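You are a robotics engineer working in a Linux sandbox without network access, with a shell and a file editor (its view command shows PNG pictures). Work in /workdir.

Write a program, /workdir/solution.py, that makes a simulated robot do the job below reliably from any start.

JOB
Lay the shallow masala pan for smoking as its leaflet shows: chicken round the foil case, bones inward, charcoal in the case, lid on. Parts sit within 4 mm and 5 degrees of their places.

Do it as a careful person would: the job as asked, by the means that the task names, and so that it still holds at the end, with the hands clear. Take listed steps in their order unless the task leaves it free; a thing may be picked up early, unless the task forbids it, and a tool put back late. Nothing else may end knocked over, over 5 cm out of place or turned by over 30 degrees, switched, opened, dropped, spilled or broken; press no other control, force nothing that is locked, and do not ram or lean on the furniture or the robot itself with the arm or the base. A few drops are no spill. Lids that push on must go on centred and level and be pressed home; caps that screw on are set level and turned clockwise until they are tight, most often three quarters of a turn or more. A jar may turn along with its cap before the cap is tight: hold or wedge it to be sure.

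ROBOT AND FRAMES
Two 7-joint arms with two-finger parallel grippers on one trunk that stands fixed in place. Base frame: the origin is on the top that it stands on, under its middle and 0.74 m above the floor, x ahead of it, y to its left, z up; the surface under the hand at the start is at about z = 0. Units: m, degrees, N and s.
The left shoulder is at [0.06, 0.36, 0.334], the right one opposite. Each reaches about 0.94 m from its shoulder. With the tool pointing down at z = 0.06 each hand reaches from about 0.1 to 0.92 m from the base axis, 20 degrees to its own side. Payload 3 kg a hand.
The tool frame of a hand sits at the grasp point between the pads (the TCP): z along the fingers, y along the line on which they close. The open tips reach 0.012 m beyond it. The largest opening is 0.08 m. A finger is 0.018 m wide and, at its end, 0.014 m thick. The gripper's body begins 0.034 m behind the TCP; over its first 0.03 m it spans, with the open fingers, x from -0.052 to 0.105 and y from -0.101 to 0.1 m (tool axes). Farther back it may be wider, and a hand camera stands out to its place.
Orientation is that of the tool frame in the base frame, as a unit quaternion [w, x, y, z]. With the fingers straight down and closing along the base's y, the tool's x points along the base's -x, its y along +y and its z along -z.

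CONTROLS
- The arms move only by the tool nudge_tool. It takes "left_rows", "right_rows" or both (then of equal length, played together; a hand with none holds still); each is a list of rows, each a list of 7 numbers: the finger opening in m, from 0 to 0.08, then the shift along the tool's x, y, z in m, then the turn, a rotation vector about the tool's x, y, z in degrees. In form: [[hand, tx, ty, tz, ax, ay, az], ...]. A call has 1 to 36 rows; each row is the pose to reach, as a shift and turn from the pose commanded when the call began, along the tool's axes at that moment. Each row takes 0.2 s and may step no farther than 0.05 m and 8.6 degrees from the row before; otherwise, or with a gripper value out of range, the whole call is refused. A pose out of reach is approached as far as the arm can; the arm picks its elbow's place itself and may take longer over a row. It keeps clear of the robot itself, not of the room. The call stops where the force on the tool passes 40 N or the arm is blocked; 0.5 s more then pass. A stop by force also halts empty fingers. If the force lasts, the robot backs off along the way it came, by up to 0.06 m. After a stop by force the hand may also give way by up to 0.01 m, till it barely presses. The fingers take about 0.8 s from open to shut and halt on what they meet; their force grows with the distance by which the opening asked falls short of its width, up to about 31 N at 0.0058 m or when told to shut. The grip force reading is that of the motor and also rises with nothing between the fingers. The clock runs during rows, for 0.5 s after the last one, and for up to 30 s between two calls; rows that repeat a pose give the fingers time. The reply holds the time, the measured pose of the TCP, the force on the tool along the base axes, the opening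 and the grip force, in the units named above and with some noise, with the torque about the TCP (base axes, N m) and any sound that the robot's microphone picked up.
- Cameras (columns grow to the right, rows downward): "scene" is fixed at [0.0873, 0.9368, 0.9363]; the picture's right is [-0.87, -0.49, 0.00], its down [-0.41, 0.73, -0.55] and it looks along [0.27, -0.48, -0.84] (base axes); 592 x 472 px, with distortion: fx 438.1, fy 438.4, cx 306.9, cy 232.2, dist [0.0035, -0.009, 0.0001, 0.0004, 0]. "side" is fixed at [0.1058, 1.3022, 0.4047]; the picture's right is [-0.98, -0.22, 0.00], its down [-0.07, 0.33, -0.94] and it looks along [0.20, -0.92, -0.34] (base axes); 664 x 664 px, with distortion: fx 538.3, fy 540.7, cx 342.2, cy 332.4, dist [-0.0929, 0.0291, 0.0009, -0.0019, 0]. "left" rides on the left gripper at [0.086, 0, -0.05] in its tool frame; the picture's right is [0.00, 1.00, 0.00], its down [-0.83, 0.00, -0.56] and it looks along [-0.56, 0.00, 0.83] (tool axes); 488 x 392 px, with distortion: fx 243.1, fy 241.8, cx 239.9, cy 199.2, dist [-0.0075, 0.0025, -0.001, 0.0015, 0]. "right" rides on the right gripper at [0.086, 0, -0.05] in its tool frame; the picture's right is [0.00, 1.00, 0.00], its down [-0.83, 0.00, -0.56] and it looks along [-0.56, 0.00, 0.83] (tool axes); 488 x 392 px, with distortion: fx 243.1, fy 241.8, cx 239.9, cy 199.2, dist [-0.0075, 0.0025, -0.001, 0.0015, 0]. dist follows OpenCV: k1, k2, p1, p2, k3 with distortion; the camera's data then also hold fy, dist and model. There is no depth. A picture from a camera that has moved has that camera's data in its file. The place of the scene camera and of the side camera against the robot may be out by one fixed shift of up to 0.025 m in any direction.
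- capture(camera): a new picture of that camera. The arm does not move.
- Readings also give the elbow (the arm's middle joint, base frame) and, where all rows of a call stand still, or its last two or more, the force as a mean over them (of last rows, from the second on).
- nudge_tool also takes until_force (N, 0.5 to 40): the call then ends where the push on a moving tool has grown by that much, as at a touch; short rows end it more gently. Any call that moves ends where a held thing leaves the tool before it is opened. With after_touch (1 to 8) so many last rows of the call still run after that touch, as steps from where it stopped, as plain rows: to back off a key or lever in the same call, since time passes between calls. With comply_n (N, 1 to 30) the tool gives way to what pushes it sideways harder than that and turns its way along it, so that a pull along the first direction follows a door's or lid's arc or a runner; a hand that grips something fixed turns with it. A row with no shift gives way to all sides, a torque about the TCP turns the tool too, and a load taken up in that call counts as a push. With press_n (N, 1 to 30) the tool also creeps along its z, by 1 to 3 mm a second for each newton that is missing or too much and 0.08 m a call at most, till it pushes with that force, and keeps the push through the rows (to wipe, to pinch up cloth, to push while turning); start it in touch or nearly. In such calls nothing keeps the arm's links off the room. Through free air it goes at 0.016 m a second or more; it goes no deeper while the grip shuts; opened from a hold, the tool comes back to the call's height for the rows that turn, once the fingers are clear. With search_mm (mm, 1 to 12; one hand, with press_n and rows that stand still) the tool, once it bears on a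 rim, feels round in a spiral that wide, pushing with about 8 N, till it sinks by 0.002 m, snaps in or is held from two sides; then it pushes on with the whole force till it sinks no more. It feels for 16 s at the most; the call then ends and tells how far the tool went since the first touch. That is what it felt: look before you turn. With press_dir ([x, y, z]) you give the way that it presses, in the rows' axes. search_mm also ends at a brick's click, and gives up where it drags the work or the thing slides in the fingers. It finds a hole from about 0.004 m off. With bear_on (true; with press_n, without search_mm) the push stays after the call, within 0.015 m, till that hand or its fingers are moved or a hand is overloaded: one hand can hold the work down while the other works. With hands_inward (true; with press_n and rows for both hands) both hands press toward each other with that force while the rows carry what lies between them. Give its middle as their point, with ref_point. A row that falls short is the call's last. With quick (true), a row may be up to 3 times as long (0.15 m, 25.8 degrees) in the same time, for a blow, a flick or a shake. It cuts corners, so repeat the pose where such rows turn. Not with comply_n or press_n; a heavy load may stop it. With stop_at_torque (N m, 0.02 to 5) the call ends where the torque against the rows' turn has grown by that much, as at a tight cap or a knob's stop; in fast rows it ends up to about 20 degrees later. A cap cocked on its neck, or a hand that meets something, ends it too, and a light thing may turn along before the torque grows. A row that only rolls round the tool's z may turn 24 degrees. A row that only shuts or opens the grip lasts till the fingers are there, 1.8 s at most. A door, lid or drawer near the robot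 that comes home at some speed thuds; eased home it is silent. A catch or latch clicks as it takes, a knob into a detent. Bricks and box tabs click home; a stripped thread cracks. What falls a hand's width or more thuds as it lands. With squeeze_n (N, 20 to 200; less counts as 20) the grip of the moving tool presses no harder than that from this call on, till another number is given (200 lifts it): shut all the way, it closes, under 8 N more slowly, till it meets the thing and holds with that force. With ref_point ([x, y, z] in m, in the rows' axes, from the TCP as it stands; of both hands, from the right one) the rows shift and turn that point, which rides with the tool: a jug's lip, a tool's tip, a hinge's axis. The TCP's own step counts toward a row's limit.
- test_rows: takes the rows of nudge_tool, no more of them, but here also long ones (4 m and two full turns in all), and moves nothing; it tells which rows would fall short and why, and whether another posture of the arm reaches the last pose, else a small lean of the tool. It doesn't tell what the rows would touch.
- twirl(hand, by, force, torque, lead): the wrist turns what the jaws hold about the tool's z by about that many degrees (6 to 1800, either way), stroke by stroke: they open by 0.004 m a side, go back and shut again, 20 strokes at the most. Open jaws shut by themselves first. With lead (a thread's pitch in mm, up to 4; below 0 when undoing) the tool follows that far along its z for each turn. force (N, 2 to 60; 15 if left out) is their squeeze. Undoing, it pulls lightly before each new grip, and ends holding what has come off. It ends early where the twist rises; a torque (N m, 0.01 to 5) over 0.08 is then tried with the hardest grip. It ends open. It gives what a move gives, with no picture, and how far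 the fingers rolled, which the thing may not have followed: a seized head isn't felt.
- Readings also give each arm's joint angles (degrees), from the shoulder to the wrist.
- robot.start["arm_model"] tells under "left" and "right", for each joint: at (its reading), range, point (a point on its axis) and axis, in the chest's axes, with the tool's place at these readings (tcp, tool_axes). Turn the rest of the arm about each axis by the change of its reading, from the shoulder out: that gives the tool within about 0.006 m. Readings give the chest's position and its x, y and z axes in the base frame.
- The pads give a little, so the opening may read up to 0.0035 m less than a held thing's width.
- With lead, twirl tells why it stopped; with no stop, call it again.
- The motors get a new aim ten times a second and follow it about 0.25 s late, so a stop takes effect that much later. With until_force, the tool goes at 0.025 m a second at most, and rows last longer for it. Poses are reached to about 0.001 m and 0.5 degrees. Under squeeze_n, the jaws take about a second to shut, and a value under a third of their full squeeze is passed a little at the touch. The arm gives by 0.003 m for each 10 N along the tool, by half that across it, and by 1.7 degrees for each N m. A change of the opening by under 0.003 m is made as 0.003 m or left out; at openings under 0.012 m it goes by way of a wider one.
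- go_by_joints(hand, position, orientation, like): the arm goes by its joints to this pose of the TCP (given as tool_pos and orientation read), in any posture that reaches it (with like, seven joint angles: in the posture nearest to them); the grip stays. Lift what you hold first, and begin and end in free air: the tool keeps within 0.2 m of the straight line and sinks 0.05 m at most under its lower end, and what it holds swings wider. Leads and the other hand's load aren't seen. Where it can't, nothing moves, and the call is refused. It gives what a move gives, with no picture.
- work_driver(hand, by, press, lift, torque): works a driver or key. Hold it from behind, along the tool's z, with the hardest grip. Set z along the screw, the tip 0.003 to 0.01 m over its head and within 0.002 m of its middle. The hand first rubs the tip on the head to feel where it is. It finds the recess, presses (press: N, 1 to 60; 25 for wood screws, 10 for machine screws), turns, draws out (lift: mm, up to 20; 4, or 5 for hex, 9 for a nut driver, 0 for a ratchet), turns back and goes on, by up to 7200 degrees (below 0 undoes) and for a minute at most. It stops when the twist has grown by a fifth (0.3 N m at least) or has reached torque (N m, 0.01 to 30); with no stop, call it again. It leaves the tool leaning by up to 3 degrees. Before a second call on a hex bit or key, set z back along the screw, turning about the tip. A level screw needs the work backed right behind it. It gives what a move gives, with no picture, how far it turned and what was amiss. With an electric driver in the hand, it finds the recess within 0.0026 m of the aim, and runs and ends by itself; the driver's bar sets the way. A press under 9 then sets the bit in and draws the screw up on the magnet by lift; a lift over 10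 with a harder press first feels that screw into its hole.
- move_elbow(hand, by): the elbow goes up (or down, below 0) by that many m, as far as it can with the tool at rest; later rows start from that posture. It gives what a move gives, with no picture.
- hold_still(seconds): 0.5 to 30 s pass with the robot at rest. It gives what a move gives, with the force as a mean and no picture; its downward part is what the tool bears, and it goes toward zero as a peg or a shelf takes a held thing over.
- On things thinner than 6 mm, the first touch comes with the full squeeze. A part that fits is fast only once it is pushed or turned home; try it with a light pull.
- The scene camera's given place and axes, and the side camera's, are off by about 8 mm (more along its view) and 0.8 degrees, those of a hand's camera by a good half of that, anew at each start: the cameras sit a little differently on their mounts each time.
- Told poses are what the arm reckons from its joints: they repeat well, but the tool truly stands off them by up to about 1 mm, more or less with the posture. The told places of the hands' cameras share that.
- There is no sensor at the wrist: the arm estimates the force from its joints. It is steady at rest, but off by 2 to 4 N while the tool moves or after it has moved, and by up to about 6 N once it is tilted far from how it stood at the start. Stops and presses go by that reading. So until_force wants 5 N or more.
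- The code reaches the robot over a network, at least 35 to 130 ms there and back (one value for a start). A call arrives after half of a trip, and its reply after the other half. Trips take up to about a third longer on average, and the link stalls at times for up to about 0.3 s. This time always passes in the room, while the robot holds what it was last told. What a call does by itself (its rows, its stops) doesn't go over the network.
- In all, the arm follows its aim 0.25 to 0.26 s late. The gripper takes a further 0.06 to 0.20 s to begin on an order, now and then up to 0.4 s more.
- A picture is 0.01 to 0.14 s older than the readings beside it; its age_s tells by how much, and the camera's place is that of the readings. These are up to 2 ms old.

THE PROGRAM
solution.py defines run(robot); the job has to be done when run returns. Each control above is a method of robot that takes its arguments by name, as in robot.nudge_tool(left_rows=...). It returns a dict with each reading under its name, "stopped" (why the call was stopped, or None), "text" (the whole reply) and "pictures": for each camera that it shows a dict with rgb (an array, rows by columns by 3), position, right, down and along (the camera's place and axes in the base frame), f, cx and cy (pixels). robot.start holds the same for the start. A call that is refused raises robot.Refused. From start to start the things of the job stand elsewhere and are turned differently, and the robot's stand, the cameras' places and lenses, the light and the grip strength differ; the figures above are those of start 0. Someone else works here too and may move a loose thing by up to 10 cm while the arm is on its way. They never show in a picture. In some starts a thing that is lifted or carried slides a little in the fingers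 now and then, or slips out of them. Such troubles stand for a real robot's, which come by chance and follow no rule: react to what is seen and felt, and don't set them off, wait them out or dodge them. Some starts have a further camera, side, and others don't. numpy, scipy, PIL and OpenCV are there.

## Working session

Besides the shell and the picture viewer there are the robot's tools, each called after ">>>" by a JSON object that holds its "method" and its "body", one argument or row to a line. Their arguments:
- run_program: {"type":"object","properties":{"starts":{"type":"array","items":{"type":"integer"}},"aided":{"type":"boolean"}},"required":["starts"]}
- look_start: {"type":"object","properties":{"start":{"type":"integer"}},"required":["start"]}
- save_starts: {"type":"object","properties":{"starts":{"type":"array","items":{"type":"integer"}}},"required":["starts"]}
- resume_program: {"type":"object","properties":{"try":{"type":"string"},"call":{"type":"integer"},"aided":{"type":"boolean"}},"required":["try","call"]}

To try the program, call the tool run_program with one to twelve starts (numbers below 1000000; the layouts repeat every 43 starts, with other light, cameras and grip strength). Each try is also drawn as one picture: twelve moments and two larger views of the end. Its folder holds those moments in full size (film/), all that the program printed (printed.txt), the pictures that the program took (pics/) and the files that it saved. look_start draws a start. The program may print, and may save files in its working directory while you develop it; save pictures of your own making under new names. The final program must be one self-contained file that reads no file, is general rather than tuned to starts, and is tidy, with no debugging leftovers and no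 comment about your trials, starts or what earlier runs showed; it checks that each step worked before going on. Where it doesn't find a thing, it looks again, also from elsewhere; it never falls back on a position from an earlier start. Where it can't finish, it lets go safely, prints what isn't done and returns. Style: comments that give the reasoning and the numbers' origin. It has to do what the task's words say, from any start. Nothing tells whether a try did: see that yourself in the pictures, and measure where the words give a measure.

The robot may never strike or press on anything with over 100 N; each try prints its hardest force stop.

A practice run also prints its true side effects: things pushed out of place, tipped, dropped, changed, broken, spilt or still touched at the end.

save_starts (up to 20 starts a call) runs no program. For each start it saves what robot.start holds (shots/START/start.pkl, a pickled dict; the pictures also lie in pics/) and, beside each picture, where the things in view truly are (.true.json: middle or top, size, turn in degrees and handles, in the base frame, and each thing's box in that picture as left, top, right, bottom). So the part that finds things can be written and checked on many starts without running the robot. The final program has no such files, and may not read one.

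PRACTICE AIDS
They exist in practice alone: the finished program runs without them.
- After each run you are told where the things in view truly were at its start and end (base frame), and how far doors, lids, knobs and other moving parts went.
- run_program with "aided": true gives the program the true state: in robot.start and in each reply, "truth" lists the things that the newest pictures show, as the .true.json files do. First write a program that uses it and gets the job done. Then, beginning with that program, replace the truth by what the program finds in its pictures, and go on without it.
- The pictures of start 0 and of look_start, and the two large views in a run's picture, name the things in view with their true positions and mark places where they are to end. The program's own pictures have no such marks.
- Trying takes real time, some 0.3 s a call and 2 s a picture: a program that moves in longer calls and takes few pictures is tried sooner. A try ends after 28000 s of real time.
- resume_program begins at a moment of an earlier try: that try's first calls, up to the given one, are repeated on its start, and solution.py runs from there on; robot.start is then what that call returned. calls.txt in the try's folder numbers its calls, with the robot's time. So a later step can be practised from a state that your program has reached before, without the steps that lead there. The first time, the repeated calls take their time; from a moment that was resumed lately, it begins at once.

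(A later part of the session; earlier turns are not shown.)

```bash
cd /workdir && cat src/30_picture.py src/31_shapes.py src/32_spotting.py; cat src/dev_run.py; cat build.sh sm.sh hl.sh; ls; ls runs | tail -30
```

```text
# ---------------------------------------------------------------- pictures

def sample(image, pixels):
    """The image at pixels (n, m, 2), interpolated; zero outside."""
    return cv2.remap(image, pixels.astype(np.float32), None, cv2.INTER_LINEAR)


def hand_in_view(tool, width):
    """Corners of the gripper's body and of its fingers' tips and roots, with a millimetre to spare."""
    body = [(x, y, z) for x in (0, 0.033) for y in (-0.06, 0.06) for z in (-0.034, -0.05)]
    fingers = [[(x, side * (width / 2 + y), z) for x in (-0.0095, 0.0095) for y, z in profile]
               for side in (-1, 1)
               for profile in ([(0.0, 0.0105), (0.0135, 0.0105), (0.018, -0.01), (0.0, -0.01)],
                               [(0.007, -0.008), (0.018, -0.008), (0.032, -0.05), (0.015, -0.05)])]
    return [tool(corners) for corners in [body, *fingers]]


class Picture:
    """A picture with its camera. mount is the camera's true pose in its told one."""

    def __init__(self, data, mount, hand, stance=None):
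        self.rgb = np.asarray(data["rgb"], np.float32)
        self.stance = stance        # the tool's pose and the joint angles
        self.told = Pose(data["position"], np.array([data["right"], data["down"], data["along"]]).T)
        self.pose = self.told @ mount
        self.K = np.array([[data["f"], 0, data["cx"]], [0, data.get("fy", data["f"]), data["cy"]], [0, 0, 1]])
        self.dist = np.array(data.get("dist", [0.0] * 5), float)
        self.hand = self.mask(hand)
        self.clear = np.pad(1 - self.hand[3:-3, 3:-3], 3)

    def mask(self, parts):
        """1 where any of these convex parts shows."""
        mask = np.zeros(self.rgb.shape[:2], np.float32)
        for part in parts:
            corners = cv2.convexHull(np.clip(self.project(part), -5000, 5000).astype(np.float32))
            cv2.fillConvexPoly(mask, np.round(corners * 16).astype(np.int32), 1, shift=4)
        return mask

    def project(self, points):
        """Pixels (..., 2) of points in the base frame; far outside for those behind or beside it."""
        local = self.pose.inv()(points)
        x, y = np.moveaxis(local[..., :2] / np.maximum(local[..., 2:], 1e-4), -1, 0)
        k1, k2, p1, p2, k3 = self.dist
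        r2 = np.minimum(x * x + y * y, 2.0)
        gain = 1 + r2 * (k1 + r2 * (k2 + r2 * k3))
        x, y = (x * gain + 2 * p1 * x * y + p2 * (r2 + 2 * x * x),
                y * gain + 2 * p2 * x * y + p1 * (r2 + 2 * y * y))
        return np.stack([x * self.K[0, 0] + self.K[0, 2], y * self.K[1, 1] + self.K[1, 2]], -1)

    def rays(self, pixels):
        """Unit directions (n, 3) of pixels, in the camera's own axes."""
        plane = cv2.undistortPoints(np.asarray(pixels, float).reshape(-1, 1, 2), self.K, self.dist)[:, 0]
        rays = np.c_[plane, np.ones(len(plane))]
        return rays / np.linalg.norm(rays, axis=1, keepdims=True)

    def at(self, image, points):
        """An image of this picture's size at points (n, 3) of the base frame."""
        return sample(image, self.project(points)[:, None])[:, 0]

    def sees(self, points):
        """Which points lie in the picture and not behind the hand."""
        return self.at(self.clear, points) > 0.99

    @cached_property
    def edges(self):
        """Each edge's direction as (cos 2a, sin 2a), scaled by how it stands out nearby.

        So a faint edge in the hand's shadow counts about as much as a bright one. Red against
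        blue is a fourth channel: it marks the marinade's border, and no shadow changes it.
        """
        logs = np.log(cv2.GaussianBlur(self.rgb, (0, 0), 0.8) + 12)
        gy, gx = np.gradient(np.dstack([logs, 1.5 * (logs[..., 0] - logs[..., 2])]), axis=(0, 1))
        strength = np.sqrt((gx * gx + gy * gy).sum(2))
        scale = strength * (cv2.GaussianBlur(strength, (0, 0), 3) + np.median(strength)) + 1e-9
        return np.dstack([(gx * gx - gy * gy).sum(2), 2 * (gx * gy).sum(2)]) * (self.clear / scale)[..., None]


def on_level(camera, rays, z):
    rays = rays @ camera.R.T
    return camera.p + rays * (z - camera.p[2]) / np.minimum(rays[:, 2:], -1e-3)


class Shape:
    """A thing's looks in its own frame: convex parts, and closed lines that show as edges."""

    def __init__(self, parts=(), lines=()):
        self.parts, self.lines = list(parts), list(lines)
        self.size = np.abs(np.vstack(self.parts + self.lines)[:, :2]).max()

    @cached_property
    def points(self):
        """Points all over it, some 4 mm apart."""
        cloud = [(part[:, None] + part) / 2 for part in self.parts]
        cloud += [np.linspace(line, np.roll(line, -1, 0), 60) for line in self.lines]
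        return thinned(np.vstack([points.reshape(-1, 3) for points in cloud]), 0.004)

    def outline(self, picture, pose):
        """Points on the outline in this picture, and the edge's direction at each as in Picture.edges."""
        hulls = [part[cv2.convexHull(picture.project(pose(part)).astype(np.float32), returnPoints=False)[:, 0]]
                 for part in self.parts]
        points, angles = [], []
        for loop in hulls + self.lines:
            sides = np.diff(picture.project(pose(np.vstack([loop, loop[:1]]))), axis=0)
            run = np.r_[0, np.cumsum(np.minimum(np.hypot(*sides.T), 300))]
            at = np.interp(np.linspace(0, run[-1], int(min(run[-1] / 1.5, 150)), endpoint=False), run, range(len(run)))
            i = at.astype(int)
            points.append(loop[i] + (np.roll(loop, -1, 0) - loop)[i] * (at - i)[:, None])
            angles.append(2 * np.arctan2(sides[i, 0], -sides[i, 1]))
        points, angles = np.vstack(points), np.concatenate(angles)
        shown = picture.sees(pose(points))
        if len(self.parts) > 1:
            inner = cv2.erode(picture.mask([pose(part) for part in self.parts]), np.ones((3, 3)))
            shown &= picture.at(inner, pose(points)) < 0.5
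        return points[shown], np.c_[np.cos(angles), np.sin(angles)][shown]

    def match(self, pictures, pose, steps=np.zeros((1, 6)), blur=0.0):
        """How well the outline lies on edges, for the pose nudged by each step.

        About 1 where the thing is, about 0 elsewhere. blur (m) widens the edges.
        """
        turns = (Rotation.from_rotvec(steps[:, 3:]).as_matrix() @ pose.R).transpose(0, 2, 1)
        total, count = np.zeros(len(steps)), 0
        for picture in pictures:
            points, directions = self.outline(picture, pose)
            sigma = blur * picture.K[0, 0] / np.linalg.norm(pose.p - picture.pose.p)
            edges = cv2.GaussianBlur(picture.edges, (0, 0), sigma) if sigma > 0.7 else picture.edges
            for some in np.array_split(np.arange(len(steps)), len(steps) // 2000 + 1) if len(points) else ():
                placed = points @ turns[some] + (pose.p + steps[some, :3])[:, None]
                total[some] += (sample(edges, picture.project(placed)) * directions).sum((1, 2))
            count += len(points)
        return total / max(count, 30)

    def fit(self, pictures, pose, ways, rounds=4):
        """The best match, and its pose, within some steps (k, 6) each way of the given pose."""
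        travels = np.linalg.norm(ways[:, :3], axis=1) + 0.7 * self.size * np.linalg.norm(ways[:, 3:], axis=1)
        most, least = (8, 3) if len(ways) < 4 else (4, 2)
        counts = np.clip(travels / 0.0015, least, most).astype(int)
        ways, blur = ways / counts[:, None], 0.35 * (travels / counts).max()
        for _ in range(rounds):
            steps = np.stack(np.meshgrid(*[np.arange(-n, n + 1) for n in counts]), -1).reshape(-1, len(ways)) @ ways
            matches = self.match(pictures, pose, steps, blur)
            pose = pose.nudged(steps[np.argmax(matches)])
            ways, blur, counts = ways / 2.5, blur / 2.5, [least] * len(ways)
        return float(matches.max()), pose


def sliding(shift, degrees=0.0, lift=0.0):
    """The ways in which a thing on a level surface may be off."""
    ways = np.diag([shift, shift, lift, 0, 0, np.radians(degrees)])
    return ways[ways.any(1)]


# ---------------------------------------------------------------- the things' shapes

def lofted(sections):
    """Convex parts between elliptic sections along x: (x, middle y, middle z, half y, half z) in mm."""
    ring = circle(1, 0, 16)[:, [2, 0, 1]]
    rings = [([x, y, z] + ring * [0, ry, rz]) / 1000 for x, y, z, ry, rz in sections]
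    return [np.vstack(pair) for pair in zip(rings, rings[1:])]


def tube(radius, path):
    ball = radius * np.vstack([circle(np.cos(a), np.sin(a), 12) for a in np.radians([-70, -35, 0, 35, 70])])
    return [np.vstack([ball + a, ball + b]) for a, b in zip(path, path[1:])]


# Measured from the things' silhouettes, in mm about the middle of each.
# A drumstick lies along x with its bone toward -x.
DRUMSTICK = Shape(lofted([
    (-38.3, 0.6, -7.5, 3.5, 3.4), (-36.5, 0.6, -7.3, 6.6, 6.0), (-32, 0.7, -7, 8.9, 7.4), (-26, 0.6, -7, 6.7, 6.0),
    (-21, -0.2, -6.1, 4.8, 4.6), (-12, -1.2, -4, 9.1, 8.4), (0, 0.2, -3.1, 14.4, 11.6), (10, -0.2, -0.8, 15.2, 16.2),
    (18, 0.1, -0.3, 17.7, 15.4), (26, -0.1, -1.8, 15.3, 13.3), (32, -0.5, -1.3, 11.6, 10.2),
    (36, -0.8, -0.7, 7.1, 5.0), (38.7, -0.5, -1.1, 1.7, 0.8)]))
CHUNK = Shape([np.array([
    (24.1, -2.5, -10.4), (-22.8, 9.9, 9.5), (-18.3, -18.6, 5.2), (-9.8, 17.1, -13.7), (1.2, 5.8, 16.7),
    (-24, -4.1, -11.8), (11, -17.8, 1.1), (18.4, 15.3, 4.5), (2, -7.9, -15.5), (-20.1, -13.5, 11.8),
    (-12.8, 19.5, 0.9), (-20.9, 16.9, -9.8), (18.8, 16.6, -14), (16.2, -12.5, -16.1), (-23.9, -10.1, 2.5),
    (-15.5, -13.5, -15.6), (-24.6, 11.4, -11), (-17, -10, 13.7), (3.2, -17.7, -12.2), (-5.1, 14.6, 12),
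    (18.8, -9.6, 9.5), (20.9, 10.5, 0.8)]) / 1000])
# The charcoal as it is to stand, its long side upright.
CHARCOAL = Shape([np.array([
    (12.8, 11.8, 16.5), (-13.7, 8.8, -16.9), (-14, -7.6, 17), (13.2, -2.1, -15.6), (13.1, -10.4, 16.4),
    (-12.3, -11.1, 0.9), (-3.2, 11.9, 16.1), (13, 10.5, -1.7), (8.1, -8.5, -4), (-13.2, 6.2, 4.8),
    (-0.8, -9.6, -16.2), (12.5, 7.4, -16.9), (-3, 4.4, 17.7), (12.6, -6.7, 0.4), (8.7, 12.4, -0.8),
    (12.9, 11.1, -13.1), (-13.3, 11.7, -7.9), (1.9, -11.5, 16.2)]) / 1000])
# The round things count from the middle of their foot.
CASE = Shape(lines=[circle(0.032, 0.028, 60), circle(0.0205, 0.003, 60)])
KNOB = Shape(lines=[circle(0.0185, 0.056, 30)])
LID = Shape(lines=[circle(0.125, 0.009, 120), circle(0.112, 0.013, 120), *KNOB.lines])
RIM_RADIUS, RIM_HEIGHT = 0.120, 0.0732      # the inner edge of the pan's bright rim
RIM = Shape(lines=[circle(RIM_RADIUS, RIM_HEIGHT, 150)])
HANDLES = Shape([part * [side, 1, 1] for side in (-1, 1) for part in tube(0.0055, [
    (0.126, 0.0352, 0.057), (0.149, 0.0322, 0.057), (0.158, 0.027, 0.057), (0.1615, 0.016, 0.057),
    (0.1615, -0.016, 0.057), (0.158, -0.027, 0.057), (0.149, -0.0322, 0.057), (0.126, -0.0352, 0.057)])])
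TRAY = Shape(lines=[np.vstack([np.roll(circle(radius, 0.004, 24), -6 * i, 0)[:7] + (0.143 * x, 0.1005 * y, 0)
                               for i, (x, y) in enumerate([(1, 1), (-1, 1), (-1, -1), (1, -1)])])
                    for radius in (0.012, 0.0068)])     # outside and inside its low wall
LEAFLET = Shape(lines=[np.array([(0, -0.21, 0.002), (0, 0.21, 0.002), (0.153, 0.21, 0.265), (0.153, -0.21, 0.265)])])


# ---------------------------------------------------------------- the pan's rim as a gauge

def rim_rays(picture, middle, reach):
    """Rays to where the pan's dark inside meets its bright rim, sought so far (m) about a guess."""
    offsets = np.arange(-reach, reach, 0.0002)
    points = np.r_[middle[:2], RIM_HEIGHT] + circle(1, 0, 120)[:, None] * (RIM_RADIUS + offsets)[:, None]
    pixels = picture.project(points)
    # Masala and marinade have next to no blue; steel has.
    blue = ndimage.gaussian_filter1d(sample(np.ascontiguousarray(picture.rgb[..., 2]), pixels), 2, axis=1)
    rise = np.gradient(blue, axis=1) / (np.minimum.accumulate(blue, axis=1) + 25)
    # The first steep rise outward: the rim's outer edge may rise again to a bright top.
    steep = (rise > 0.5 * rise.max(1, keepdims=True)) & (rise >= np.roll(rise, -1, 1)) & (rise >= np.roll(rise, 1, 1))
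    found = pixels[np.arange(len(pixels)), steep.argmax(1)]
    good = sample(picture.clear, pixels).all(1) & (blue.max(1) > 1.8 * blue.min(1) + 8)
    return picture.rays(found[good]) if good.any() else np.zeros((0, 3))


def rim_misfit(camera, rays, middle):
    """How far the rays pass the rim, in pixels or thereabouts."""
    points = on_level(camera, rays, RIM_HEIGHT)
    return (np.hypot(*(points[:, :2] - middle).T) - RIM_RADIUS) * 240 / np.linalg.norm(points - camera.p, axis=1)


def mount_and_middle(pictures, middle):
    """The camera's mount and the pan's middle, from pictures of the rim taken from several sides."""
    unknowns = np.r_[np.zeros(6), middle[:2]]
    for reach in (0.02, 0.006, 0.003):
        for picture in pictures:
            picture.pose = picture.told @ Pose().nudged(unknowns[:6])
        rays = [rim_rays(picture, unknowns[6:], reach) for picture in pictures]

        def misfit(x):
            mount = Pose().nudged(x[:6])
            # The mount is said to be off by some 4 mm and 0.4 degrees.
            return np.concatenate([rim_misfit(p.told @ mount, r, x[6:]) for p, r in zip(pictures, rays)]
                                  + [x[:6] / [0.003, 0.003, 0.006, 0.005, 0.005, 0.005]])
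        result = least_squares(misfit, unknowns, loss="soft_l1", f_scale=0.3, x_scale=0.001)
        unknowns = result.x
    if np.median(np.abs(result.fun)) > 0.5:
        raise Setback("the pictures of the pan don't agree")
    return Pose().nudged(unknowns[:6]), unknowns[6:]


# ---------------------------------------------------------------- spotting things in a picture

def patch(picture, middle, reach, spacing):
    """Points (n, m, 3) round a middle, and which of them show and are within reach on the top."""
    x, y = np.meshgrid(*[np.arange(-reach, reach, spacing)] * 2)
    grid = middle + np.dstack([x, y, 0 * x])
    shown = sample(picture.clear, picture.project(grid)) > 0
    return grid, shown & (np.hypot(x, y) < reach) & (grid[..., 0] > 0.03) & (grid[..., 0] < WALL_X)


def peaks(values, least, apart):
    """Where a map has its separate maxima above a least value, the highest first."""
    rows, columns = np.nonzero((values == ndimage.maximum_filter(values, 2 * apart + 1)) & (values > least))
    kept = []
    for spot in sorted(zip(rows, columns), key=lambda spot: -values[spot]):
        if all(np.hypot(*np.subtract(spot, other)) > apart for other in kept):
            kept.append(spot)
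    return kept


def best_first(fits):
    return sorted(fits, key=lambda fit: -fit[0])


def sweep(shape, picture, middle, reach, rests, turn=0, spacing=0.004):
    """Matches and poses, the best first, of a shape anywhere within reach of a middle.

    rests are the ways in which it may lie there; turn is the step between the headings
    to try, or 0 for a round thing.
    """
    poses = [flat(*middle, yaw) @ rest for rest in rests for yaw in range(0, 360, turn or 360)]
    grid, inside = patch(picture, middle, reach, spacing)
    steps = np.pad(grid[inside] - middle, ((0, 0), (0, 3)))
    matches = np.zeros((*inside.shape, len(poses)), np.float32)
    for i, pose in enumerate(poses):
        matches[inside, i] = shape.match([picture], pose, steps, 0.35 * spacing)
    # The coarse grid can't tell a thing from its likeness turned about, so several ways are refined.
    matches = ndimage.maximum_filter(matches, (3, 3, 1))
    return best_first(
        best_first(shape.fit([picture], poses[i].shifted(grid[spot] - middle), sliding(2 * spacing, 0.7 * turn), 3)
                   for i in np.argsort(-matches[spot])[:4])[0]
        for spot in peaks(ndimage.gaussian_filter(matches.max(2), 0.7), 0.1, 5)[:20])


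def dark_spots(picture, middle, reach):
    """The contrasts and places of black things about 0.03 across."""
    grid, inside = patch(picture, middle, reach, 0.002)
    brightness = ndimage.uniform_filter(sample(picture.rgb.max(2), picture.project(grid)), 5) + 5
    # Two thirds of the surroundings must be brighter: that rules out the corners of larger dark things.
    around = [np.roll(brightness, step[:2].round().astype(int), (0, 1)) for step in circle(15, 0, 12)]
    contrast = np.sort(around, axis=0)[4] / brightness * ndimage.binary_erosion(inside, iterations=5)
    return [(contrast[spot], Pose(grid[spot])) for spot in peaks(contrast, 1.6, 12)]


def leaflets(pictures):
    """The poses of the leaflets along the wall: the middle of each one's lower edge."""
    ways = np.array([[0.03, 0, 0, 0, 0, 0], [0, 0.03, 0, 0, 0, 0], [0, 0, 0, 0, 0, np.radians(5)]])
    found = []
    for match, pose in best_first(LEAFLET.fit(pictures, flat(0.53, y, 0), ways) for y in np.arange(-0.7, 1.0, 0.05)):
        if match > 1.0 and all(abs(pose.p[1] - other.p[1]) > 0.42 for other in found):
            found.append(pose)
    return found


# ================================================================ development harness (not in the final file)
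import pickle, time, traceback, sys
np.set_printoptions(suppress=True, linewidth=220)
LOG = []; STATE = dict(calls=0, truth=[], clock=0, tag='')
def DEV(*a): print("%d %.0fs" % (STATE['calls'], STATE['clock']), *a, file=open("dev.txt", "a"))
class Proxy:
    def __init__(s, robot): s.r = robot; s.start = robot.start; s.Refused = robot.Refused
    def __getattr__(s, name):
        f = getattr(s.r, name)
        def call(**k):
            STATE['calls'] += 1
            try: r = f(**k)
            except s.Refused as e: DEV('   REFUSED', name, str(e)[:200]); raise
            STATE['clock'] = r.get('clock', STATE['clock'])
            if name == 'capture':
                STATE['truth'] = r.get('truth', []); who = [fr.name for fr in traceback.extract_stack() if fr.name in TAGS]
                d = {k_: v for k_, v in dict(COOK[0].arm.reply, **r).items() if k_ != 'pictures'}
                d['pictures'] = {c: dict(p, rgb=cv2.imencode('.png', np.asarray(p['rgb'], np.uint8))[1] if False else None) for c, p in r['pictures'].items()}
                d['mount'] = (COOK[0].scene.mount.p, COOK[0].scene.mount.R); d['call'] = STATE['calls']
                LOG.append(('/'.join(who), d)); DEV('   picture', len(LOG), '/'.join(who))
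            elif name == 'test_rows':
                if 'every row' not in r['text']: DEV('   test', r['text'][:260])
            else:
                side = k.get('hand') or ('left' if 'left_rows' in k else 'right')
                DEV('     ', name[:5], r[side + '_tool_pos'], np.round(r[side + '_joint angles']).astype(int).tolist(), r[side + '_ft_force'], r[side + '_grip_width'], 'STOPPED ' + str(r['stopped']) if r['stopped'] else '', {a: b for a, b in k.items() if a in ('until_force',)} or '', r['text'][r['text'].find('sound'):][:80] if 'sound' in r['text'] else '')
            return r
        return call
TAGS = ('survey', 'find', 'confirm', 'approach', 'take', 'set_down', 'withdraw', 'misplaced', 'has_shifted', 'overviews', 'look_into_pan', 'check'); COOK = []
KEY = {'pan': 'masala', 'foil case': 'case', 'chunk': 'thigh'}
def against(thing, pose=None):
    pose = pose or thing.pose
    if pose is None: return 'none'
    T = [t for t in STATE['truth'] if KEY.get(thing.name, thing.name) in t['name']]
    o = '%s yaw %.1f tilt %.0f' % (pose.p.round(4), pose.yaw, np.degrees(np.arccos(np.clip(pose.R[2, 2], -1, 1))))
    if not T: return o
    t = min(T, key=lambda t: apart(t['centre'], pose.p)); e = (pose.p - t['centre']) * 1000
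    return o + ' ERR %.1f %.1f yaw %.1f (true z %.4f tilt %s)' % (e[0], e[1], (pose.yaw - t['yaw'] + 180) % 360 - 180 if thing.turn or thing.name == 'pan' else 0, t['centre'][2], t['tilt'])
def wrap(cls, name, before=None, after=None):
    f = getattr(cls, name)
    def g(self, *a, **k):
        if before: before(self, *a)
        try: r = f(self, *a, **k)
        except Failed as e: DEV('  !!', name, e, 'match %.2f' % STATE.get('match', 0)); raise
        if after: after(self, r, *a)
        return r
    g.__name__ = name; setattr(cls, name, g)
def _fit(s, r, *a): STATE['match'] = r[0]; STATE['fits'] = (STATE.get('fits', []) + [round(r[0], 2)])[-3:]; STATE['fit'] = r[1]
wrap(Shape, 'fit', after=_fit)
wrap(Scene, 'see', after=lambda s, r, t, *a: DEV('  see', t.name, STATE['fits'][-3 if t.name == 'charcoal' else -1:], 'TIPPED' * bool(t.tipped), against(t)))
wrap(Scene, 'confirm', after=lambda s, r, t, p, *a: DEV('  confirm', t.name, r, STATE['fits'], against(t) if r else against(t, p)))
wrap(Scene, 'check', after=lambda s, r, t, *a: DEV('  check', t.name, r, '%.2f' % STATE['match'], ((STATE['fit'].p - t.pose.p) * 1000).round(1), against(t)))
wrap(Scene, 'find', before=lambda s, t, *a: DEV(' FIND', t.name))
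wrap(Scene, 'spot', after=lambda s, r, ts, *a: [DEV('  spot', t.name, against(t)) for t in ts])
wrap(Scene, 'survey', after=lambda s, r: DEV('SURVEYED mount', (s.mount.p * 1000).round(1), Rotation.from_matrix(s.mount.R).as_rotvec(degrees=True).round(2), 'pan', against(s.pan), 'leaflets', [l.p.round(2) for l in s.arm.room.leaflets]))
def _grip(t, g): w = t.pose @ g.pose; return 'yaw %.0f lean %.0f width %.3f' % (w.yaw, np.degrees(np.arcsin(w.R[2, 0])), g.width)
wrap(Cook, 'take'); wrap(Cook, 'approach', before=lambda s, t, g, *a: DEV(' TAKE', t.name, t.pose.p.round(3), _grip(t, g), 'cost %.0f' % s.cost(t, g, t.pose)))
def _off(s, r, stroke):
    t, (base, place) = STATE['thing'], STATE['goal']
    e = (base.pose @ place).inv() @ t.pose; o = 'seen %s %s' % ((e.p * 1000).round(1), Rotation.from_matrix(e.R).as_rotvec(degrees=True).round(1))
    T = [u for u in STATE['truth'] if KEY.get(t.name, t.name) in u['name']]; P = [u for u in STATE['truth'] if 'masala' in u['name']]
    if T and P and base is s.scene.pan:
        u = min(T, key=lambda u: apart(u['centre'], t.pose.p)); G = flat(*P[0]['centre'][:2], 0, (P[0]['yaw'] + 90) % 180 - 90) @ place
        o += ' TRUE %s yaw %.0f tilt %s' % ((G.inv()(u['centre']) * 1000).round(1), (u['yaw'] - G.yaw + 180) % 360 - 180 if t.turn else 0, u['tilt'])
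    DEV(' LAID' if base is s.scene.pan else ' STAGED', t.name, o)
def _wd(s, p): STATE['goal'] = (s.scene.pan, p); DEV(' SET', s.held.name, p.p.round(3), round(p.yaw))
wrap(Cook, 'way_down', before=_wd)
def _sd(s, st):
    STATE['thing'] = s.held
    if not s.scene.pan.holds(st[-1].p): STATE['goal'] = (s.scene.tray, s.scene.tray.pose.inv() @ st[-1] @ s.hold)
wrap(Cook, 'set_down', before=_sd, after=_off)
wrap(Scene, 'see_held_lid', after=lambda s, r, p, e: DEV('  held lid', STATE['fits'], ((s.lid.pose.p - e.p) * 1000).round(1), round(s.lid.pose.gap(e)[1], 1)))
wrap(Cook, 'lay', before=lambda s, t, p: DEV('LAY', t.name))
wrap(Cook, 'misplaced', after=lambda s, r: DEV('MISPLACED', r and r.name), before=lambda s: DEV('INSPECT'))
wrap(Cook, 'right_charcoal', before=lambda s, t: DEV(' RIGHT charcoal'))
wrap(Cook, 'advance'); wrap(Cook, 'move_lid')
_init = Cook.__init__
def _init2(s, robot): _init(s, robot); COOK.append(s)
Cook.__init__ = _init2
_run = run
def run(robot):
    t0 = time.time()
    try: _run(Proxy(robot))
    finally: pickle.dump(LOG, open('log.pkl', 'wb')); DEV('END real %.0f cpu %.0f' % (time.time() - t0, time.process_time()))
#!/bin/bash
# build.sh [final]
cd /workdir; cat src/10_base.py src/20_motion.py src/3*.py src/4*.py > final.py
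if [ "$1" = final ]; then cp final.py solution.py; else cat final.py src/dev_run.py $1 > solution.py; fi
python3 -m py_compile solution.py; python3 -m pyflakes final.py 2>/dev/null; wc -l solution.py
#!/bin/bash
# sm.sh RUN : one line per laid thing, and troubles
for d in runs/$1*; do echo "== $d $(tail -1 $d/dev.txt)"; sed 's/np.float64//g' $d/dev.txt | grep -E "LAID|!!|FIND|passed its limit" | grep -v '!! advance' | awk -v s="$(grep SURVEYED $d/dev.txt | cut -d' ' -f1)" '$1>s || /!!/' | sed -E 's/ [0-9]+s +/ /; s/seen \[ *([^ ]+) +([^ ]+) +[^ ]+ *\] \[ *[^ ]+ +[^ ]+ +([^ ]+) *\]/s(\1 \2 \3)/; s/TRUE \[ *([^ ]+) +([^ ]+) +[^ ]+ *\] yaw ([^ ]+) tilt ([0-9]+)/T(\1 \2 \3 t\4)/; s/LAID //; s/drumstick/dr/; s/nudge.*STOPPED.*/40N/' | cut -c1-90 | paste -sd'|' ; done
#!/bin/bash
# hl.sh RUN_start FROM TO [width]: compact high-level log between two calls
./dl.sh $1 400 | awk -v a=$2 -v b=$3 '$1>=a && $1<=b' | sed -E 's/ [0-9]+s / /; s/\(true z ([0-9.]+) tilt/(z\1 t/; s/ +/ /g; s/drumstick/dr/' | grep -v '!! advance' | cut -c1-${4:-130}
__pycache__
a1.py
a2.py
a3.py
a4.py
a5.py
a6.py
a7.py
a8.py
a9.py
aik.py
build.sh
c1.py
c2.py
c3.py
c4.py
c5.py
c5.txt
c6.py
c7.py
c8.py
c9.py
coalmatch.py
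d1.py
d10.py
d11.py
d12.py
d2.py
d20.py
d21.py
d22.py
d3.py
d4.py
d5.py
d6.py
d7.py
d8.py
d9.py
dl.sh
dry.py
dump.py
dv.py
e1.py
e10.py
e11.py
e12.py
e2.py
e20.py
e21.py
e22.py
e23.py
e3.py
e30.py
e31.py
e32.py
e4.py
e5.py
e6.py
e7.py
e8.py
e9.py
e_1.py
e_2.py
e_3.py
ed.py
exp.sh
fake.py
fe.py
final.py
hl.sh
holds.py
hull.py
hull2.py
hull3.py
k1.py
k10.py
k11.py
k12.py
k13.py
k14.py
k15.py
k16.py
k17.py
k18.py
k2.py
k3.py
k4.py
k5.py
k6.py
k7.py
k8.py
k9.py
leaf1.npy
lib.py
lids.py
m1.py
m2.py
m3.py
m4.py
m5.py
m6.py
m7.py
models.pkl
models2.pkl
mont.py
mounts026.pkl
mv.py
p1.py
p2.py
p3.py
p4.py
p5.py
p6.py
p7.py
p8.py
pics
q1.py
q2.py
q3.py
q4.py
q5.py
q6.py
q7.py
q8.py
reach.py
rect.py
runs
shapefit.py
shapefit2.py
shapes.pkl
shots
show.py
sm.sh
solution.py
src
src_old1
src_old2
src_old3
src_old4
src_old5
src_old6
st.py
start0
t1.py
t2.py
t3.py
t4.py
t5.py
truth.py
v
w1.py
w2.py
w3.py
x1.py
x10.py
x2.py
x3.py
x4.py
x5.py
x6.py
x7.py
x8.py
x_probe.py
y1.py
y2.py
y3.py
y4.py
y5.py
y6.py
y7.py
z1.py
056_start1071
056_start1072
056_start1073
056_start1074
056_start1075
056_start1076
056_start1077
056_start1078
056_start1079
056_start1080
057_start1045
057_start1046
057_start1048
057_start1069
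057_start1072
057_start1076
057_start1077
057_start1080
058_start1080
058_start1081
058_start1082
058_start1083
058_start1084
058_start1085
058_start1086
058_start1087
058_start1088
058_start1089
058_start1090
058_start1091
```

```bash
cd /workdir && cp -r src src_old7; grep -v "^[0-9]* [0-9]*s       " runs/058_start1081/dev.txt | tail -20 | cut -c1-200; tail -15 runs/058_start1081/printed.txt | cut -c1-200; cat y7.py; cat fake.py; cat ed.py
```

```text
59 80s   confirm foil case True [0.23, 1.26, 1.24] [0.6784 0.2666 0.    ] yaw 0.0 tilt 0 ERR 2.4 0.6 yaw 0.0 (true z 0.0150 tilt 0)
59 80s  FIND charcoal
62 83s    picture 11 survey/find
66 88s    picture 12 survey/find/confirm
66 88s   confirm charcoal True [1.0, 0.93, 1.1] [0.4993 0.1499 0.0121] yaw 53.5 tilt 92 ERR 0.3 0.9 yaw 0.5 (true z 0.0120 tilt 92)
66 88s  FIND tray
71 118s    picture 13 survey/find
71 118s   confirm tray True [1.35, 1.35, 1.36] [0.3452 0.8061 0.    ] yaw 4.9 tilt 0 ERR 0.2 1.1 yaw 89.9 (true z 0.0060 tilt 0)
71 118s   spot drumstick [0.2428 0.8668 0.0195] yaw 0.8 tilt 0 ERR -0.2 0.8 yaw -0.2 (true z 0.0190 tilt 0)
71 118s   spot drumstick [0.3396 0.8751 0.0195] yaw 4.5 tilt 0 ERR -1.4 1.1 yaw -0.5 (true z 0.0190 tilt 0)
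71 118s   spot drumstick [0.2486 0.7995 0.0195] yaw 0.6 tilt 0 ERR -0.4 1.5 yaw -0.4 (true z 0.0190 tilt 0)
71 118s   spot drumstick [0.3455 0.8077 0.0195] yaw 4.9 tilt 0 ERR -0.5 1.7 yaw -0.1 (true z 0.0190 tilt 0)
71 118s   spot drumstick [0.442  0.8161 0.0195] yaw 9.0 tilt 0 ERR -2.0 1.1 yaw -0.0 (true z 0.0190 tilt 0)
71 118s   spot drumstick [0.4368 0.8834 0.0195] yaw 9.8 tilt 0 ERR -2.2 1.4 yaw 0.8 (true z 0.0190 tilt 0)
71 118s   spot chunk [0.2541 0.7325 0.0201] yaw 0.6 tilt 0 ERR 0.1 2.5 yaw -0.4 (true z 0.0200 tilt 0)
71 118s   spot chunk [0.3515 0.7405 0.0201] yaw 4.3 tilt 0 ERR 0.5 2.5 yaw -0.7 (true z 0.0200 tilt 0)
71 118s   spot chunk [0.4483 0.7489 0.0201] yaw 8.4 tilt 0 ERR -0.7 1.9 yaw -0.6 (true z 0.0200 tilt 0)
71 118s SURVEYED mount [0.1 3.3 1.2] [0.07 0.27 0.04] pan [0.3118 0.5031 0.    ] yaw 4.7 tilt 0 ERR -0.2 1.1 yaw -0.3 (true z 0.0380 tilt 0) leaflets [array([0.53, 0.72, 0.  ]), array([ 0.54, -0.33,  
71 118s LAY foil case
71 118s END real 284 cpu 41
             ~^^^^^^^^^^^^^^^
  File "solution.py", line 1559, in advance
    self.by_way_of_tray(thing, self.handholds(thing), thing.rest, place)
                               ~~~~~~~~~~~~~~^^^^^^^
  File "solution.py", line 1540, in handholds
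    return easiest([thing.plain_grips(twist) for twist in (0, 20, -20, 40, -40)],
           ~~~~~~~^^^^^^^^^^^^^^^^^^^^^^^^^^^^^^^^^^^^^^^^^^^^^^^^^^^^^^^^^^^^^^^
                   lambda grips: min(self.cost(thing, grip, thing.pose) for grip in grips), 400)[0] or []
                   ^^^^^^^^^^^^^^^^^^^^^^^^^^^^^^^^^^^^^^^^^^^^^^^^^^^^^^^^^^^^^^^^^^^^^^^^^^^^^
  File "solution.py", line 1024, in easiest
    price = cost(choice)
  File "solution.py", line 1541, in <lambda>
    lambda grips: min(self.cost(thing, grip, thing.pose) for grip in grips), 400)[0] or []
                  ~~~^^^^^^^^^^^^^^^^^^^^^^^^^^^^^^^^^^^^^^^^^^^^^^^^^^^^^^
ValueError: min() iterable argument is empty
exec(open('final.py').read())
from fake import Fake
import glob,re
c=Cook(Fake(5)); a=c.arm; print(a.limits.tolist(), a.shoulder)
c.room.leaflets=[flat(0.54,0.65,0,-1)]
Q=[];B=[];F=[]
for f in glob.glob('runs/05[2-8]*/dev.txt'):
    for l in open(f):
        m=re.search(r'nudge \[(.*?)\] \[(.*?)\]',l)
        if m and int(l.split()[0])>30: Q.append(eval(m.group(2))); B.append('arm was blocked' in l); F.append(f[5:18]+' '+l.split()[0])
Q=np.array(Q,float);B=np.array(B)
def own(q):
    self=a; hand=hand_balls(0.08); centres,radii=self.balls(q,hand)
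    outer, outer_radii = centres[:, :-6], radii[:-6]
    cross = rot_z(self.sense * q[:, 0]) @ np.array([0, 0.065, 0])
    foot = self.shoulder * [1, 1, 0.1]
    _, _, elbow, wrist = self.frames(q)
    D=[segment_distance(outer, self.shoulder * [1, 1, 0], self.shoulder) - 0.075,
            segment_distance(outer, foot - [0.01, 0, 0], foot - [0.08, 0, 0]) - 0.10,
            segment_distance(outer, self.shoulder - cross, self.shoulder + cross) - 0.07,
            segment_distance(outer, np.broadcast_to(self.shoulder, elbow.shape), elbow) - 0.07]
    links=centres[:,-8:]
    return np.c_[np.array([(d-outer_radii).min(1) for d in D]).T,(segment_distance(links,self.shoulder*[1,1,0],self.shoulder))[:,:5],np.linalg.norm(wrist-self.shoulder,axis=1)]*1000
np.set_printoptions(suppress=True,linewidth=200)
O=own(Q)
for i in np.nonzero(B)[0]: print(F[i],Q[i],O[i].round())
print(np.percentile(O[~B],[0,0.1,0.5,1,2,5],axis=0).round())
import pickle,json,glob,numpy as np
class Fake:
    class Refused(Exception): pass
    def __init__(s,n): s.start=pickle.load(open(f'shots/{n}/start.pkl','rb'))
def sub(path, old, new, count=1):
    s = open(path).read()
    assert s.count(old) >= 1, (path, old[:60])
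    open(path, 'w').write(s.replace(old, new, count))
def between(path, a, b, new):
    s = open(path).read(); i = s.index(a); j = s.index(b, i)
    open(path, 'w').write(s[:i] + new + s[j:])
B,M,P,S,SP,T,E,C,H=['src/%s.py'%n for n in '10_base 20_motion 30_picture 31_shapes 32_spotting 40_things 41_eyes 42_cook dev_run'.split()]
```

```bash
cd /workdir && grep -n "STOPPED" runs/058_start1090/dev.txt | grep -v "until_force" | cut -c1-260 | head -20; ./sm.sh 058_start1090 | cut -c1-2500
```

```text
190:154 223s       nudge [0.2662, 0.4836, 0.0925] [-126, 8, 112, 168, -59, 56, -13] [1.0, -0.6, -1.6] 0.0288 STOPPED stopped in row 4 (left hand): the arm was blocked (arm near the robot's body); the commanded pose is now the measured one  
195:157 229s       nudge [0.2658, 0.4837, 0.0677] [-121, -8, 111, 169, -49, 40, -17] [1.5, -0.6, 0.3] 0.0376 STOPPED stopped in row 4 (left hand): the arm was blocked (arm near the robot's body); the commanded pose is now the measured one  
280:221 294s       nudge [0.2736, 0.477, 0.0592] [-128, -6, 113, 170, -53, 34, -17] [1.3, -0.6, 0.6] 0.0376 STOPPED stopped in row 4 (left hand): the arm was blocked (arm near the robot's body); the commanded pose is now the measured one  
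416:331 421s       nudge [0.2513, 0.5018, 0.0648] [-128, -8, 113, 170, -56, 39, -15] [2.2, 0.8, 0.4] 0.0376 STOPPED stopped in row 1 (left hand): the arm was blocked (arm near the robot's body); the commanded pose is now the measured one  
419:332 422s       nudge [0.2509, 0.5021, 0.0685] [-134, -4, 117, 170, -59, 42, -14] [0.7, -0.3, -0.3] 0.0376 STOPPED stopped in row 2 (left hand): the arm was blocked (arm near the robot's body); the commanded pose is now the measured one  
== runs/058_start1090 823 970s END real 1074 cpu 162
91 foil case s(-0.2 -0.8 0.) T(1.1 -0.9 0 t0)|130 dr s(0. -0.9 2.8) T(0.7 -1.3 3 t0)|154 !! set_down the hand was held up match 1.67|157 FIND dr|157 FIND pan|178 !! take the hand was held up match 0.58|179 FIND dr|179 FIND pan|199 !! take the hand was held up match 0.55|200 FIND dr|200 FIND pan|220 !! take the hand was held up match 0.58|221 FIND dr|221 FIND pan|242 !! take the hand was held up match 0.56|243 FIND dr|243 FIND pan|265 !! take the fingers closed to 0.016 m, not 0.029 match 0.56|267 FIND dr|267 FIND pan|331 !! set_down the hand was held up match 1.70|332 FIND dr|332 FIND pan|382 dr s(-0.1 -0.7 0.9) T(0.8 -1.2 1 t0)|415 dr s(-0.1 -0.5 -0.7) T(-0. -0.5 0 t0)|449 dr s(0.4 -1.2 -1.2) T(1.4 -0.7 -1 t0)|478 dr s(-0.8 -6.8 6.4) T(6.7 -7.4 9 t37)|485 FIND dr|485 FIND pan|514 !! take the hand was held up match 0.60|515 FIND dr|515 FIND pan|538 FIND dr|538 FIND pan|564 FIND dr|564 FIND pan|698 FIND dr|698 FIND pan|716 FIND dr|716 FIND pan|738 FIND dr|738 FIND pan|759 FIND dr|759 FIND pan|772 FIND dr|772 FIND pan|788 FIND dr|788 FIND pan|809 FIND dr|809 FIND pan|823 !! lay the dr is not in its place match 0.59
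```

```bash
cd /workdir && sed -n 170,200p runs/058_start1090/dev.txt | cut -c1-200; sed -n 400,422p runs/058_start1090/dev.txt | cut -c1-200; python3 y7.py | cut -c1-200
```

```text
137 205s    picture 24 approach
137 205s   see drumstick [1.04]  [0.2832 0.8002 0.0195] yaw 9.0 tilt 0 ERR 0.2 0.2 yaw 1.0 (true z 0.0190 tilt 0)
138 206s       nudge [0.2796, 0.8002, 0.0604] [-123, 37, 55, 138, 77, 10, 34] [0.7, 0.2, 1.0] 0.0424   
139 206s    picture 25 approach
139 206s   see drumstick [1.07]  [0.2826 0.8    0.0195] yaw 8.9 tilt 0 ERR -0.4 0.0 yaw 0.9 (true z 0.0190 tilt 0)
140 207s       nudge [0.28, 0.7992, 0.0605] [-123, 37, 54, 138, 76, 10, 35] [0.9, 0.7, 0.0] 0.0424   
141 209s       nudge [0.2793, 0.7992, 0.0291] [-123, 45, 54, 135, 78, 6, 28] [1.7, 0.7, 1.1] 0.0424  {'until_force': 9} 
142 210s       nudge [0.28, 0.8001, 0.0202] [-122, 47, 53, 134, 79, 5, 26] [1.9, 0.5, 1.4] 0.0424  {'until_force': 7} 
143 211s       nudge [0.28, 0.8002, 0.0203] [-122, 47, 53, 134, 79, 5, 26] [1.8, 0.4, 1.6] 0.0292   
144 213s       nudge [0.2794, 0.799, 0.1203] [-128, 23, 60, 142, 72, 18, 47] [-0.6, 1.6, -1.5] 0.0292   
144 213s  SET drumstick [-0.049  0.058  0.024] 130
145 214s       go_by [0.3847, 0.6782, 0.1482] [-123, 16, 69, 145, 42, 36, 30] [1.5, 2.2, -1.1] 0.0292   
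146 216s       go_by [0.3738, 0.5584, 0.139] [-122, 11, 81, 148, 8, 50, 17] [1.4, 0.2, -0.4] 0.0288   
147 218s       go_by [0.3091, 0.5343, 0.1381] [-119, 10, 92, 151, -29, 67, 6] [1.1, -1.0, 1.1] 0.0288   
148 219s       go_by [0.2827, 0.4921, 0.1268] [-116, 22, 97, 158, -47, 74, 0] [1.5, 0.3, 1.2] 0.0288   
149 219s    REFUSED go_by_joints it found no way there; nothing moved
150 221s       nudge [0.2814, 0.4639, 0.1243] [-117, 27, 107, 166, -61, 75, -8] [-0.1, -0.4, 1.4] 0.0288   
151 221s       nudge [0.2814, 0.4641, 0.1243] [-118, 27, 107, 166, -62, 75, -8] [-0.7, -0.7, 1.0] 0.0288   
153 221s    picture 26 
153 221s   check pan True 1.67 [-0.5  0.4  0. ] [0.2954 0.4457 0.    ] yaw -2.7 tilt 0 ERR -0.6 -0.3 yaw 0.3 (true z 0.0380 tilt 0)
154 223s       nudge [0.2662, 0.4836, 0.0925] [-126, 8, 112, 168, -59, 56, -13] [1.0, -0.6, -1.6] 0.0288 STOPPED stopped in row 4 (left hand): the arm was blocked (arm near the robot's body); the comm
154 223s   !! set_down the hand was held up match 1.67
154 223s   !! advance the hand was held up match 1.67
155 227s       nudge [0.2662, 0.4837, 0.0339] [-131, -22, 125, 167, -40, 28, -20] [0.0, -0.8, -0.1] 0.0288 STOPPED stopped in row 17 (left hand): the force on the tool changed by as much as was asked;
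156 228s       nudge [0.2662, 0.4837, 0.0339] [-131, -22, 125, 167, -40, 28, -20] [0.1, -1.0, -0.4] 0.0376   
157 229s       nudge [0.2658, 0.4837, 0.0677] [-121, -8, 111, 169, -49, 40, -17] [1.5, -0.6, 0.3] 0.0376 STOPPED stopped in row 4 (left hand): the arm was blocked (arm near the robot's body); the comm
157 229s  FIND drumstick
157 229s  FIND pan
158 231s       go_by [0.2993, 0.4428, 0.134] [-128, 24, 115, 163, -44, 67, 2] [1.2, -0.6, -1.7] 0.0376   
159 233s       go_by [0.2959, 0.446, 0.2474] [-142, 52, 127, 158, -35, 89, 18] [3.2, -1.0, -0.3] 0.0376   
160 233s       nudge [0.2963, 0.445, 0.247] [-141, 52, 127, 158, -35, 89, 18] [2.9, -0.6, -0.2] 0.0376   
316 403s       nudge [0.2883, 0.7926, 0.0285] [-98, 55, 43, 101, -36, 86, 17] [2.5, 1.6, 0.8] 0.044  {'until_force': 9} 
317 405s       nudge [0.2877, 0.7921, 0.0216] [-98, 56, 43, 101, -36, 85, 17] [1.4, 2.1, 1.0] 0.044  {'until_force': 7} 
318 407s       nudge [0.2876, 0.7921, 0.0214] [-98, 56, 43, 101, -36, 85, 17] [1.4, 2.1, 0.8] 0.0296   
319 408s       nudge [0.2877, 0.7917, 0.1207] [-103, 46, 50, 103, -30, 93, 15] [0.0, 0.4, -0.5] 0.0296   
319 408s  SET drumstick [-0.049  0.058  0.024] 130
320 410s       go_by [0.3291, 0.6, 0.1226] [-108, 46, 76, 134, -51, 92, 7] [-0.5, 0.5, -1.4] 0.0296   
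321 410s    REFUSED go_by_joints it found no way there; nothing moved
322 413s       nudge [0.2811, 0.4637, 0.1244] [-118, 25, 108, 166, -60, 74, -9] [1.7, 1.0, -2.4] 0.0296   
323 414s       nudge [0.2808, 0.4637, 0.125] [-119, 26, 109, 166, -61, 74, -9] [1.0, 0.1, -1.8] 0.0296   
325 414s    picture 63 
325 414s   check pan True 1.70 [-0.1  0.2  0. ] [0.2949 0.4457 0.    ] yaw -2.7 tilt 0 ERR -1.1 -0.3 yaw 0.3 (true z 0.0380 tilt 0)
326 416s       nudge [0.2522, 0.5028, 0.0657] [-128, -7, 112, 170, -57, 40, -14] [-0.8, -0.3, 0.1] 0.0296   
327 418s       nudge [0.251, 0.5028, 0.0385] [-134, -20, 122, 169, -49, 28, -17] [0.6, -1.4, 1.3] 0.0296 STOPPED stopped in row 7 (left hand): the force on the tool changed by as much as was asked; th
328 419s       nudge [0.251, 0.5028, 0.0385] [-134, -20, 122, 169, -49, 28, -17] [1.0, -1.5, -0.1] 0.0376   
329 420s       nudge [0.2514, 0.5014, 0.0649] [-129, -7, 113, 170, -56, 40, -15] [1.7, 0.5, -2.3] 0.0376   
330 420s    picture 64 set_down/withdraw
331 421s       nudge [0.2513, 0.5018, 0.0648] [-128, -8, 113, 170, -56, 39, -15] [2.2, 0.8, 0.4] 0.0376 STOPPED stopped in row 1 (left hand): the arm was blocked (arm near the robot's body); the comma
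331 421s   !! set_down the hand was held up match 1.70
331 421s   !! advance the hand was held up match 1.70
332 422s       nudge [0.2509, 0.5021, 0.0685] [-134, -4, 117, 170, -59, 42, -14] [0.7, -0.3, -0.3] 0.0376 STOPPED stopped in row 2 (left hand): the arm was blocked (arm near the robot's body); the com
332 422s  FIND drumstick
332 422s  FIND pan
333 424s       go_by [0.2993, 0.467, 0.1428] [-134, 26, 118, 164, -49, 68, 4] [0.2, 1.0, -2.0] 0.0376   
[[-164.0, 164.0], [-99.0, 99.0], [-164.0, 164.0], [6.0, 174.0], [-164.0, 164.0], [-33.0, 179.0], [-209.0, 119.0]] [0.0601 0.3599 0.334 ]
058_start1090 154 [-126.    8.  112.  168.  -59.   56.  -13.] [ 76.  86.  34.  91. 268. 245. 219. 205. 213. 247.]
058_start1090 157 [-121.   -8.  111.  169.  -49.   40.  -17.] [ 70.  70.  28.  85. 260. 234. 214. 201. 209. 241.]
058_start1090 221 [-128.   -6.  113.  170.  -53.   34.  -17.] [ 68.  70.  24.  80. 254. 228. 208. 196. 206. 235.]
058_start1090 331 [-128.   -8.  113.  170.  -56.   39.  -15.] [ 64.  61.  24.  80. 250. 228. 208. 196. 206. 235.]
058_start1090 332 [-134.   -4.  117.  170.  -59.   42.  -14.] [ 64.  62.  26.  80. 251. 229. 208. 196. 206. 235.]
052_start1043 171 [-127.  -12.  109.  168.  -52.   36.  -19.] [ 80.  81.  33.  91. 265. 240. 219. 205. 213. 247.]
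052_start1064 418 [-138.  -58.  121.  122.   58.   97.  -15.] [265. 250. 282. 236. 494. 477. 440. 406. 365. 487.]
052_start1064 419 [-139.  -59.  122.  122.   59.   97.  -15.] [261. 246. 283. 236. 491. 474. 439. 405. 365. 487.]
052_start1064 824 [ 130.    0. -142.  169. -131.  -26. -154.] [ 20.  64.  12.  54. 210. 237. 214. 201. 209. 241.]
052_start1064 879 [-103.    0.  106.  165.  -65.   90.    8.] [ 87. 115.  48. 107. 273. 262. 235. 220. 223. 264.]
052_start1064 881 [-103.    0.  106.  165.  -65.   90.    8.] [ 87. 115.  48. 107. 273. 262. 235. 220. 223. 264.]
052_start1064 883 [-103.    0.  106.  165.  -65.   90.    8.] [ 87. 115.  48. 107. 273. 262. 235. 220. 223. 264.]
052_start1064 927 [ 110.   -1. -122.  168. -132.  -26. -154.] [ 23.  67.   9.  57. 215. 243. 219. 205. 213. 247.]
052_start1064 933 [ 108.    5. -122.  170. -127.  -27. -160.] [ 21.  64.   4.  54. 207. 232. 208. 196. 206. 235.]
052_start1064 991 [ 100.    0. -109.  167. -133.  -25.   24.] [ 27.  66.  10.  68. 221. 249. 225. 210. 216. 252.]
052_start1064 993 [  96.   -2. -104.  167. -135.  -25.   27.] [ 25.  66.   7.  66. 219. 249. 225. 210. 216. 252.]
052_start1064 998 [ 131.   -1. -137.  168. -117.  -21.   22.] [ 66.  93.  34.  83. 224. 242. 219. 205. 213. 247.]
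053_start1064 632 [-88.   2. 117. 165. -74.  89.   5.] [102. 136.  54. 107. 274. 262. 235. 220. 223. 264.]
053_start1064 634 [-87.   0. 116. 166. -74.  90.   5.] [ 95. 131.  47. 101. 266. 255. 230. 215. 219. 258.]
053_start1064 636 [-87.   0. 116. 166. -74.  90.   5.] [ 95. 131.  47. 101. 266. 255. 230. 215. 219. 258.]
053_start1064 638 [-87.   0. 116. 166. -74.  90.   5.] [ 95. 131.  47. 101. 266. 255. 230. 215. 219. 258.]
053_start1064 640 [-87.   0. 116. 166. -74.  90.   5.] [ 95. 131.  47. 101. 266. 255. 230. 215. 219. 258.]
[[ 13.  25.   4.  20. 194. 199. 186. 177. 193. 213.]
 [ 20.  55.   7.  45. 209. 212. 186. 177. 193. 213.]
 [ 44.  65.  12.  58. 230. 224. 197. 186. 200. 224.]
 [ 58.  73.  26.  70. 237. 231. 208. 196. 206. 235.]
 [ 71.  82.  34.  85. 247. 242. 219. 205. 213. 247.]
 [ 85.  95.  47. 101. 258. 259. 235. 220. 223. 264.]]
```

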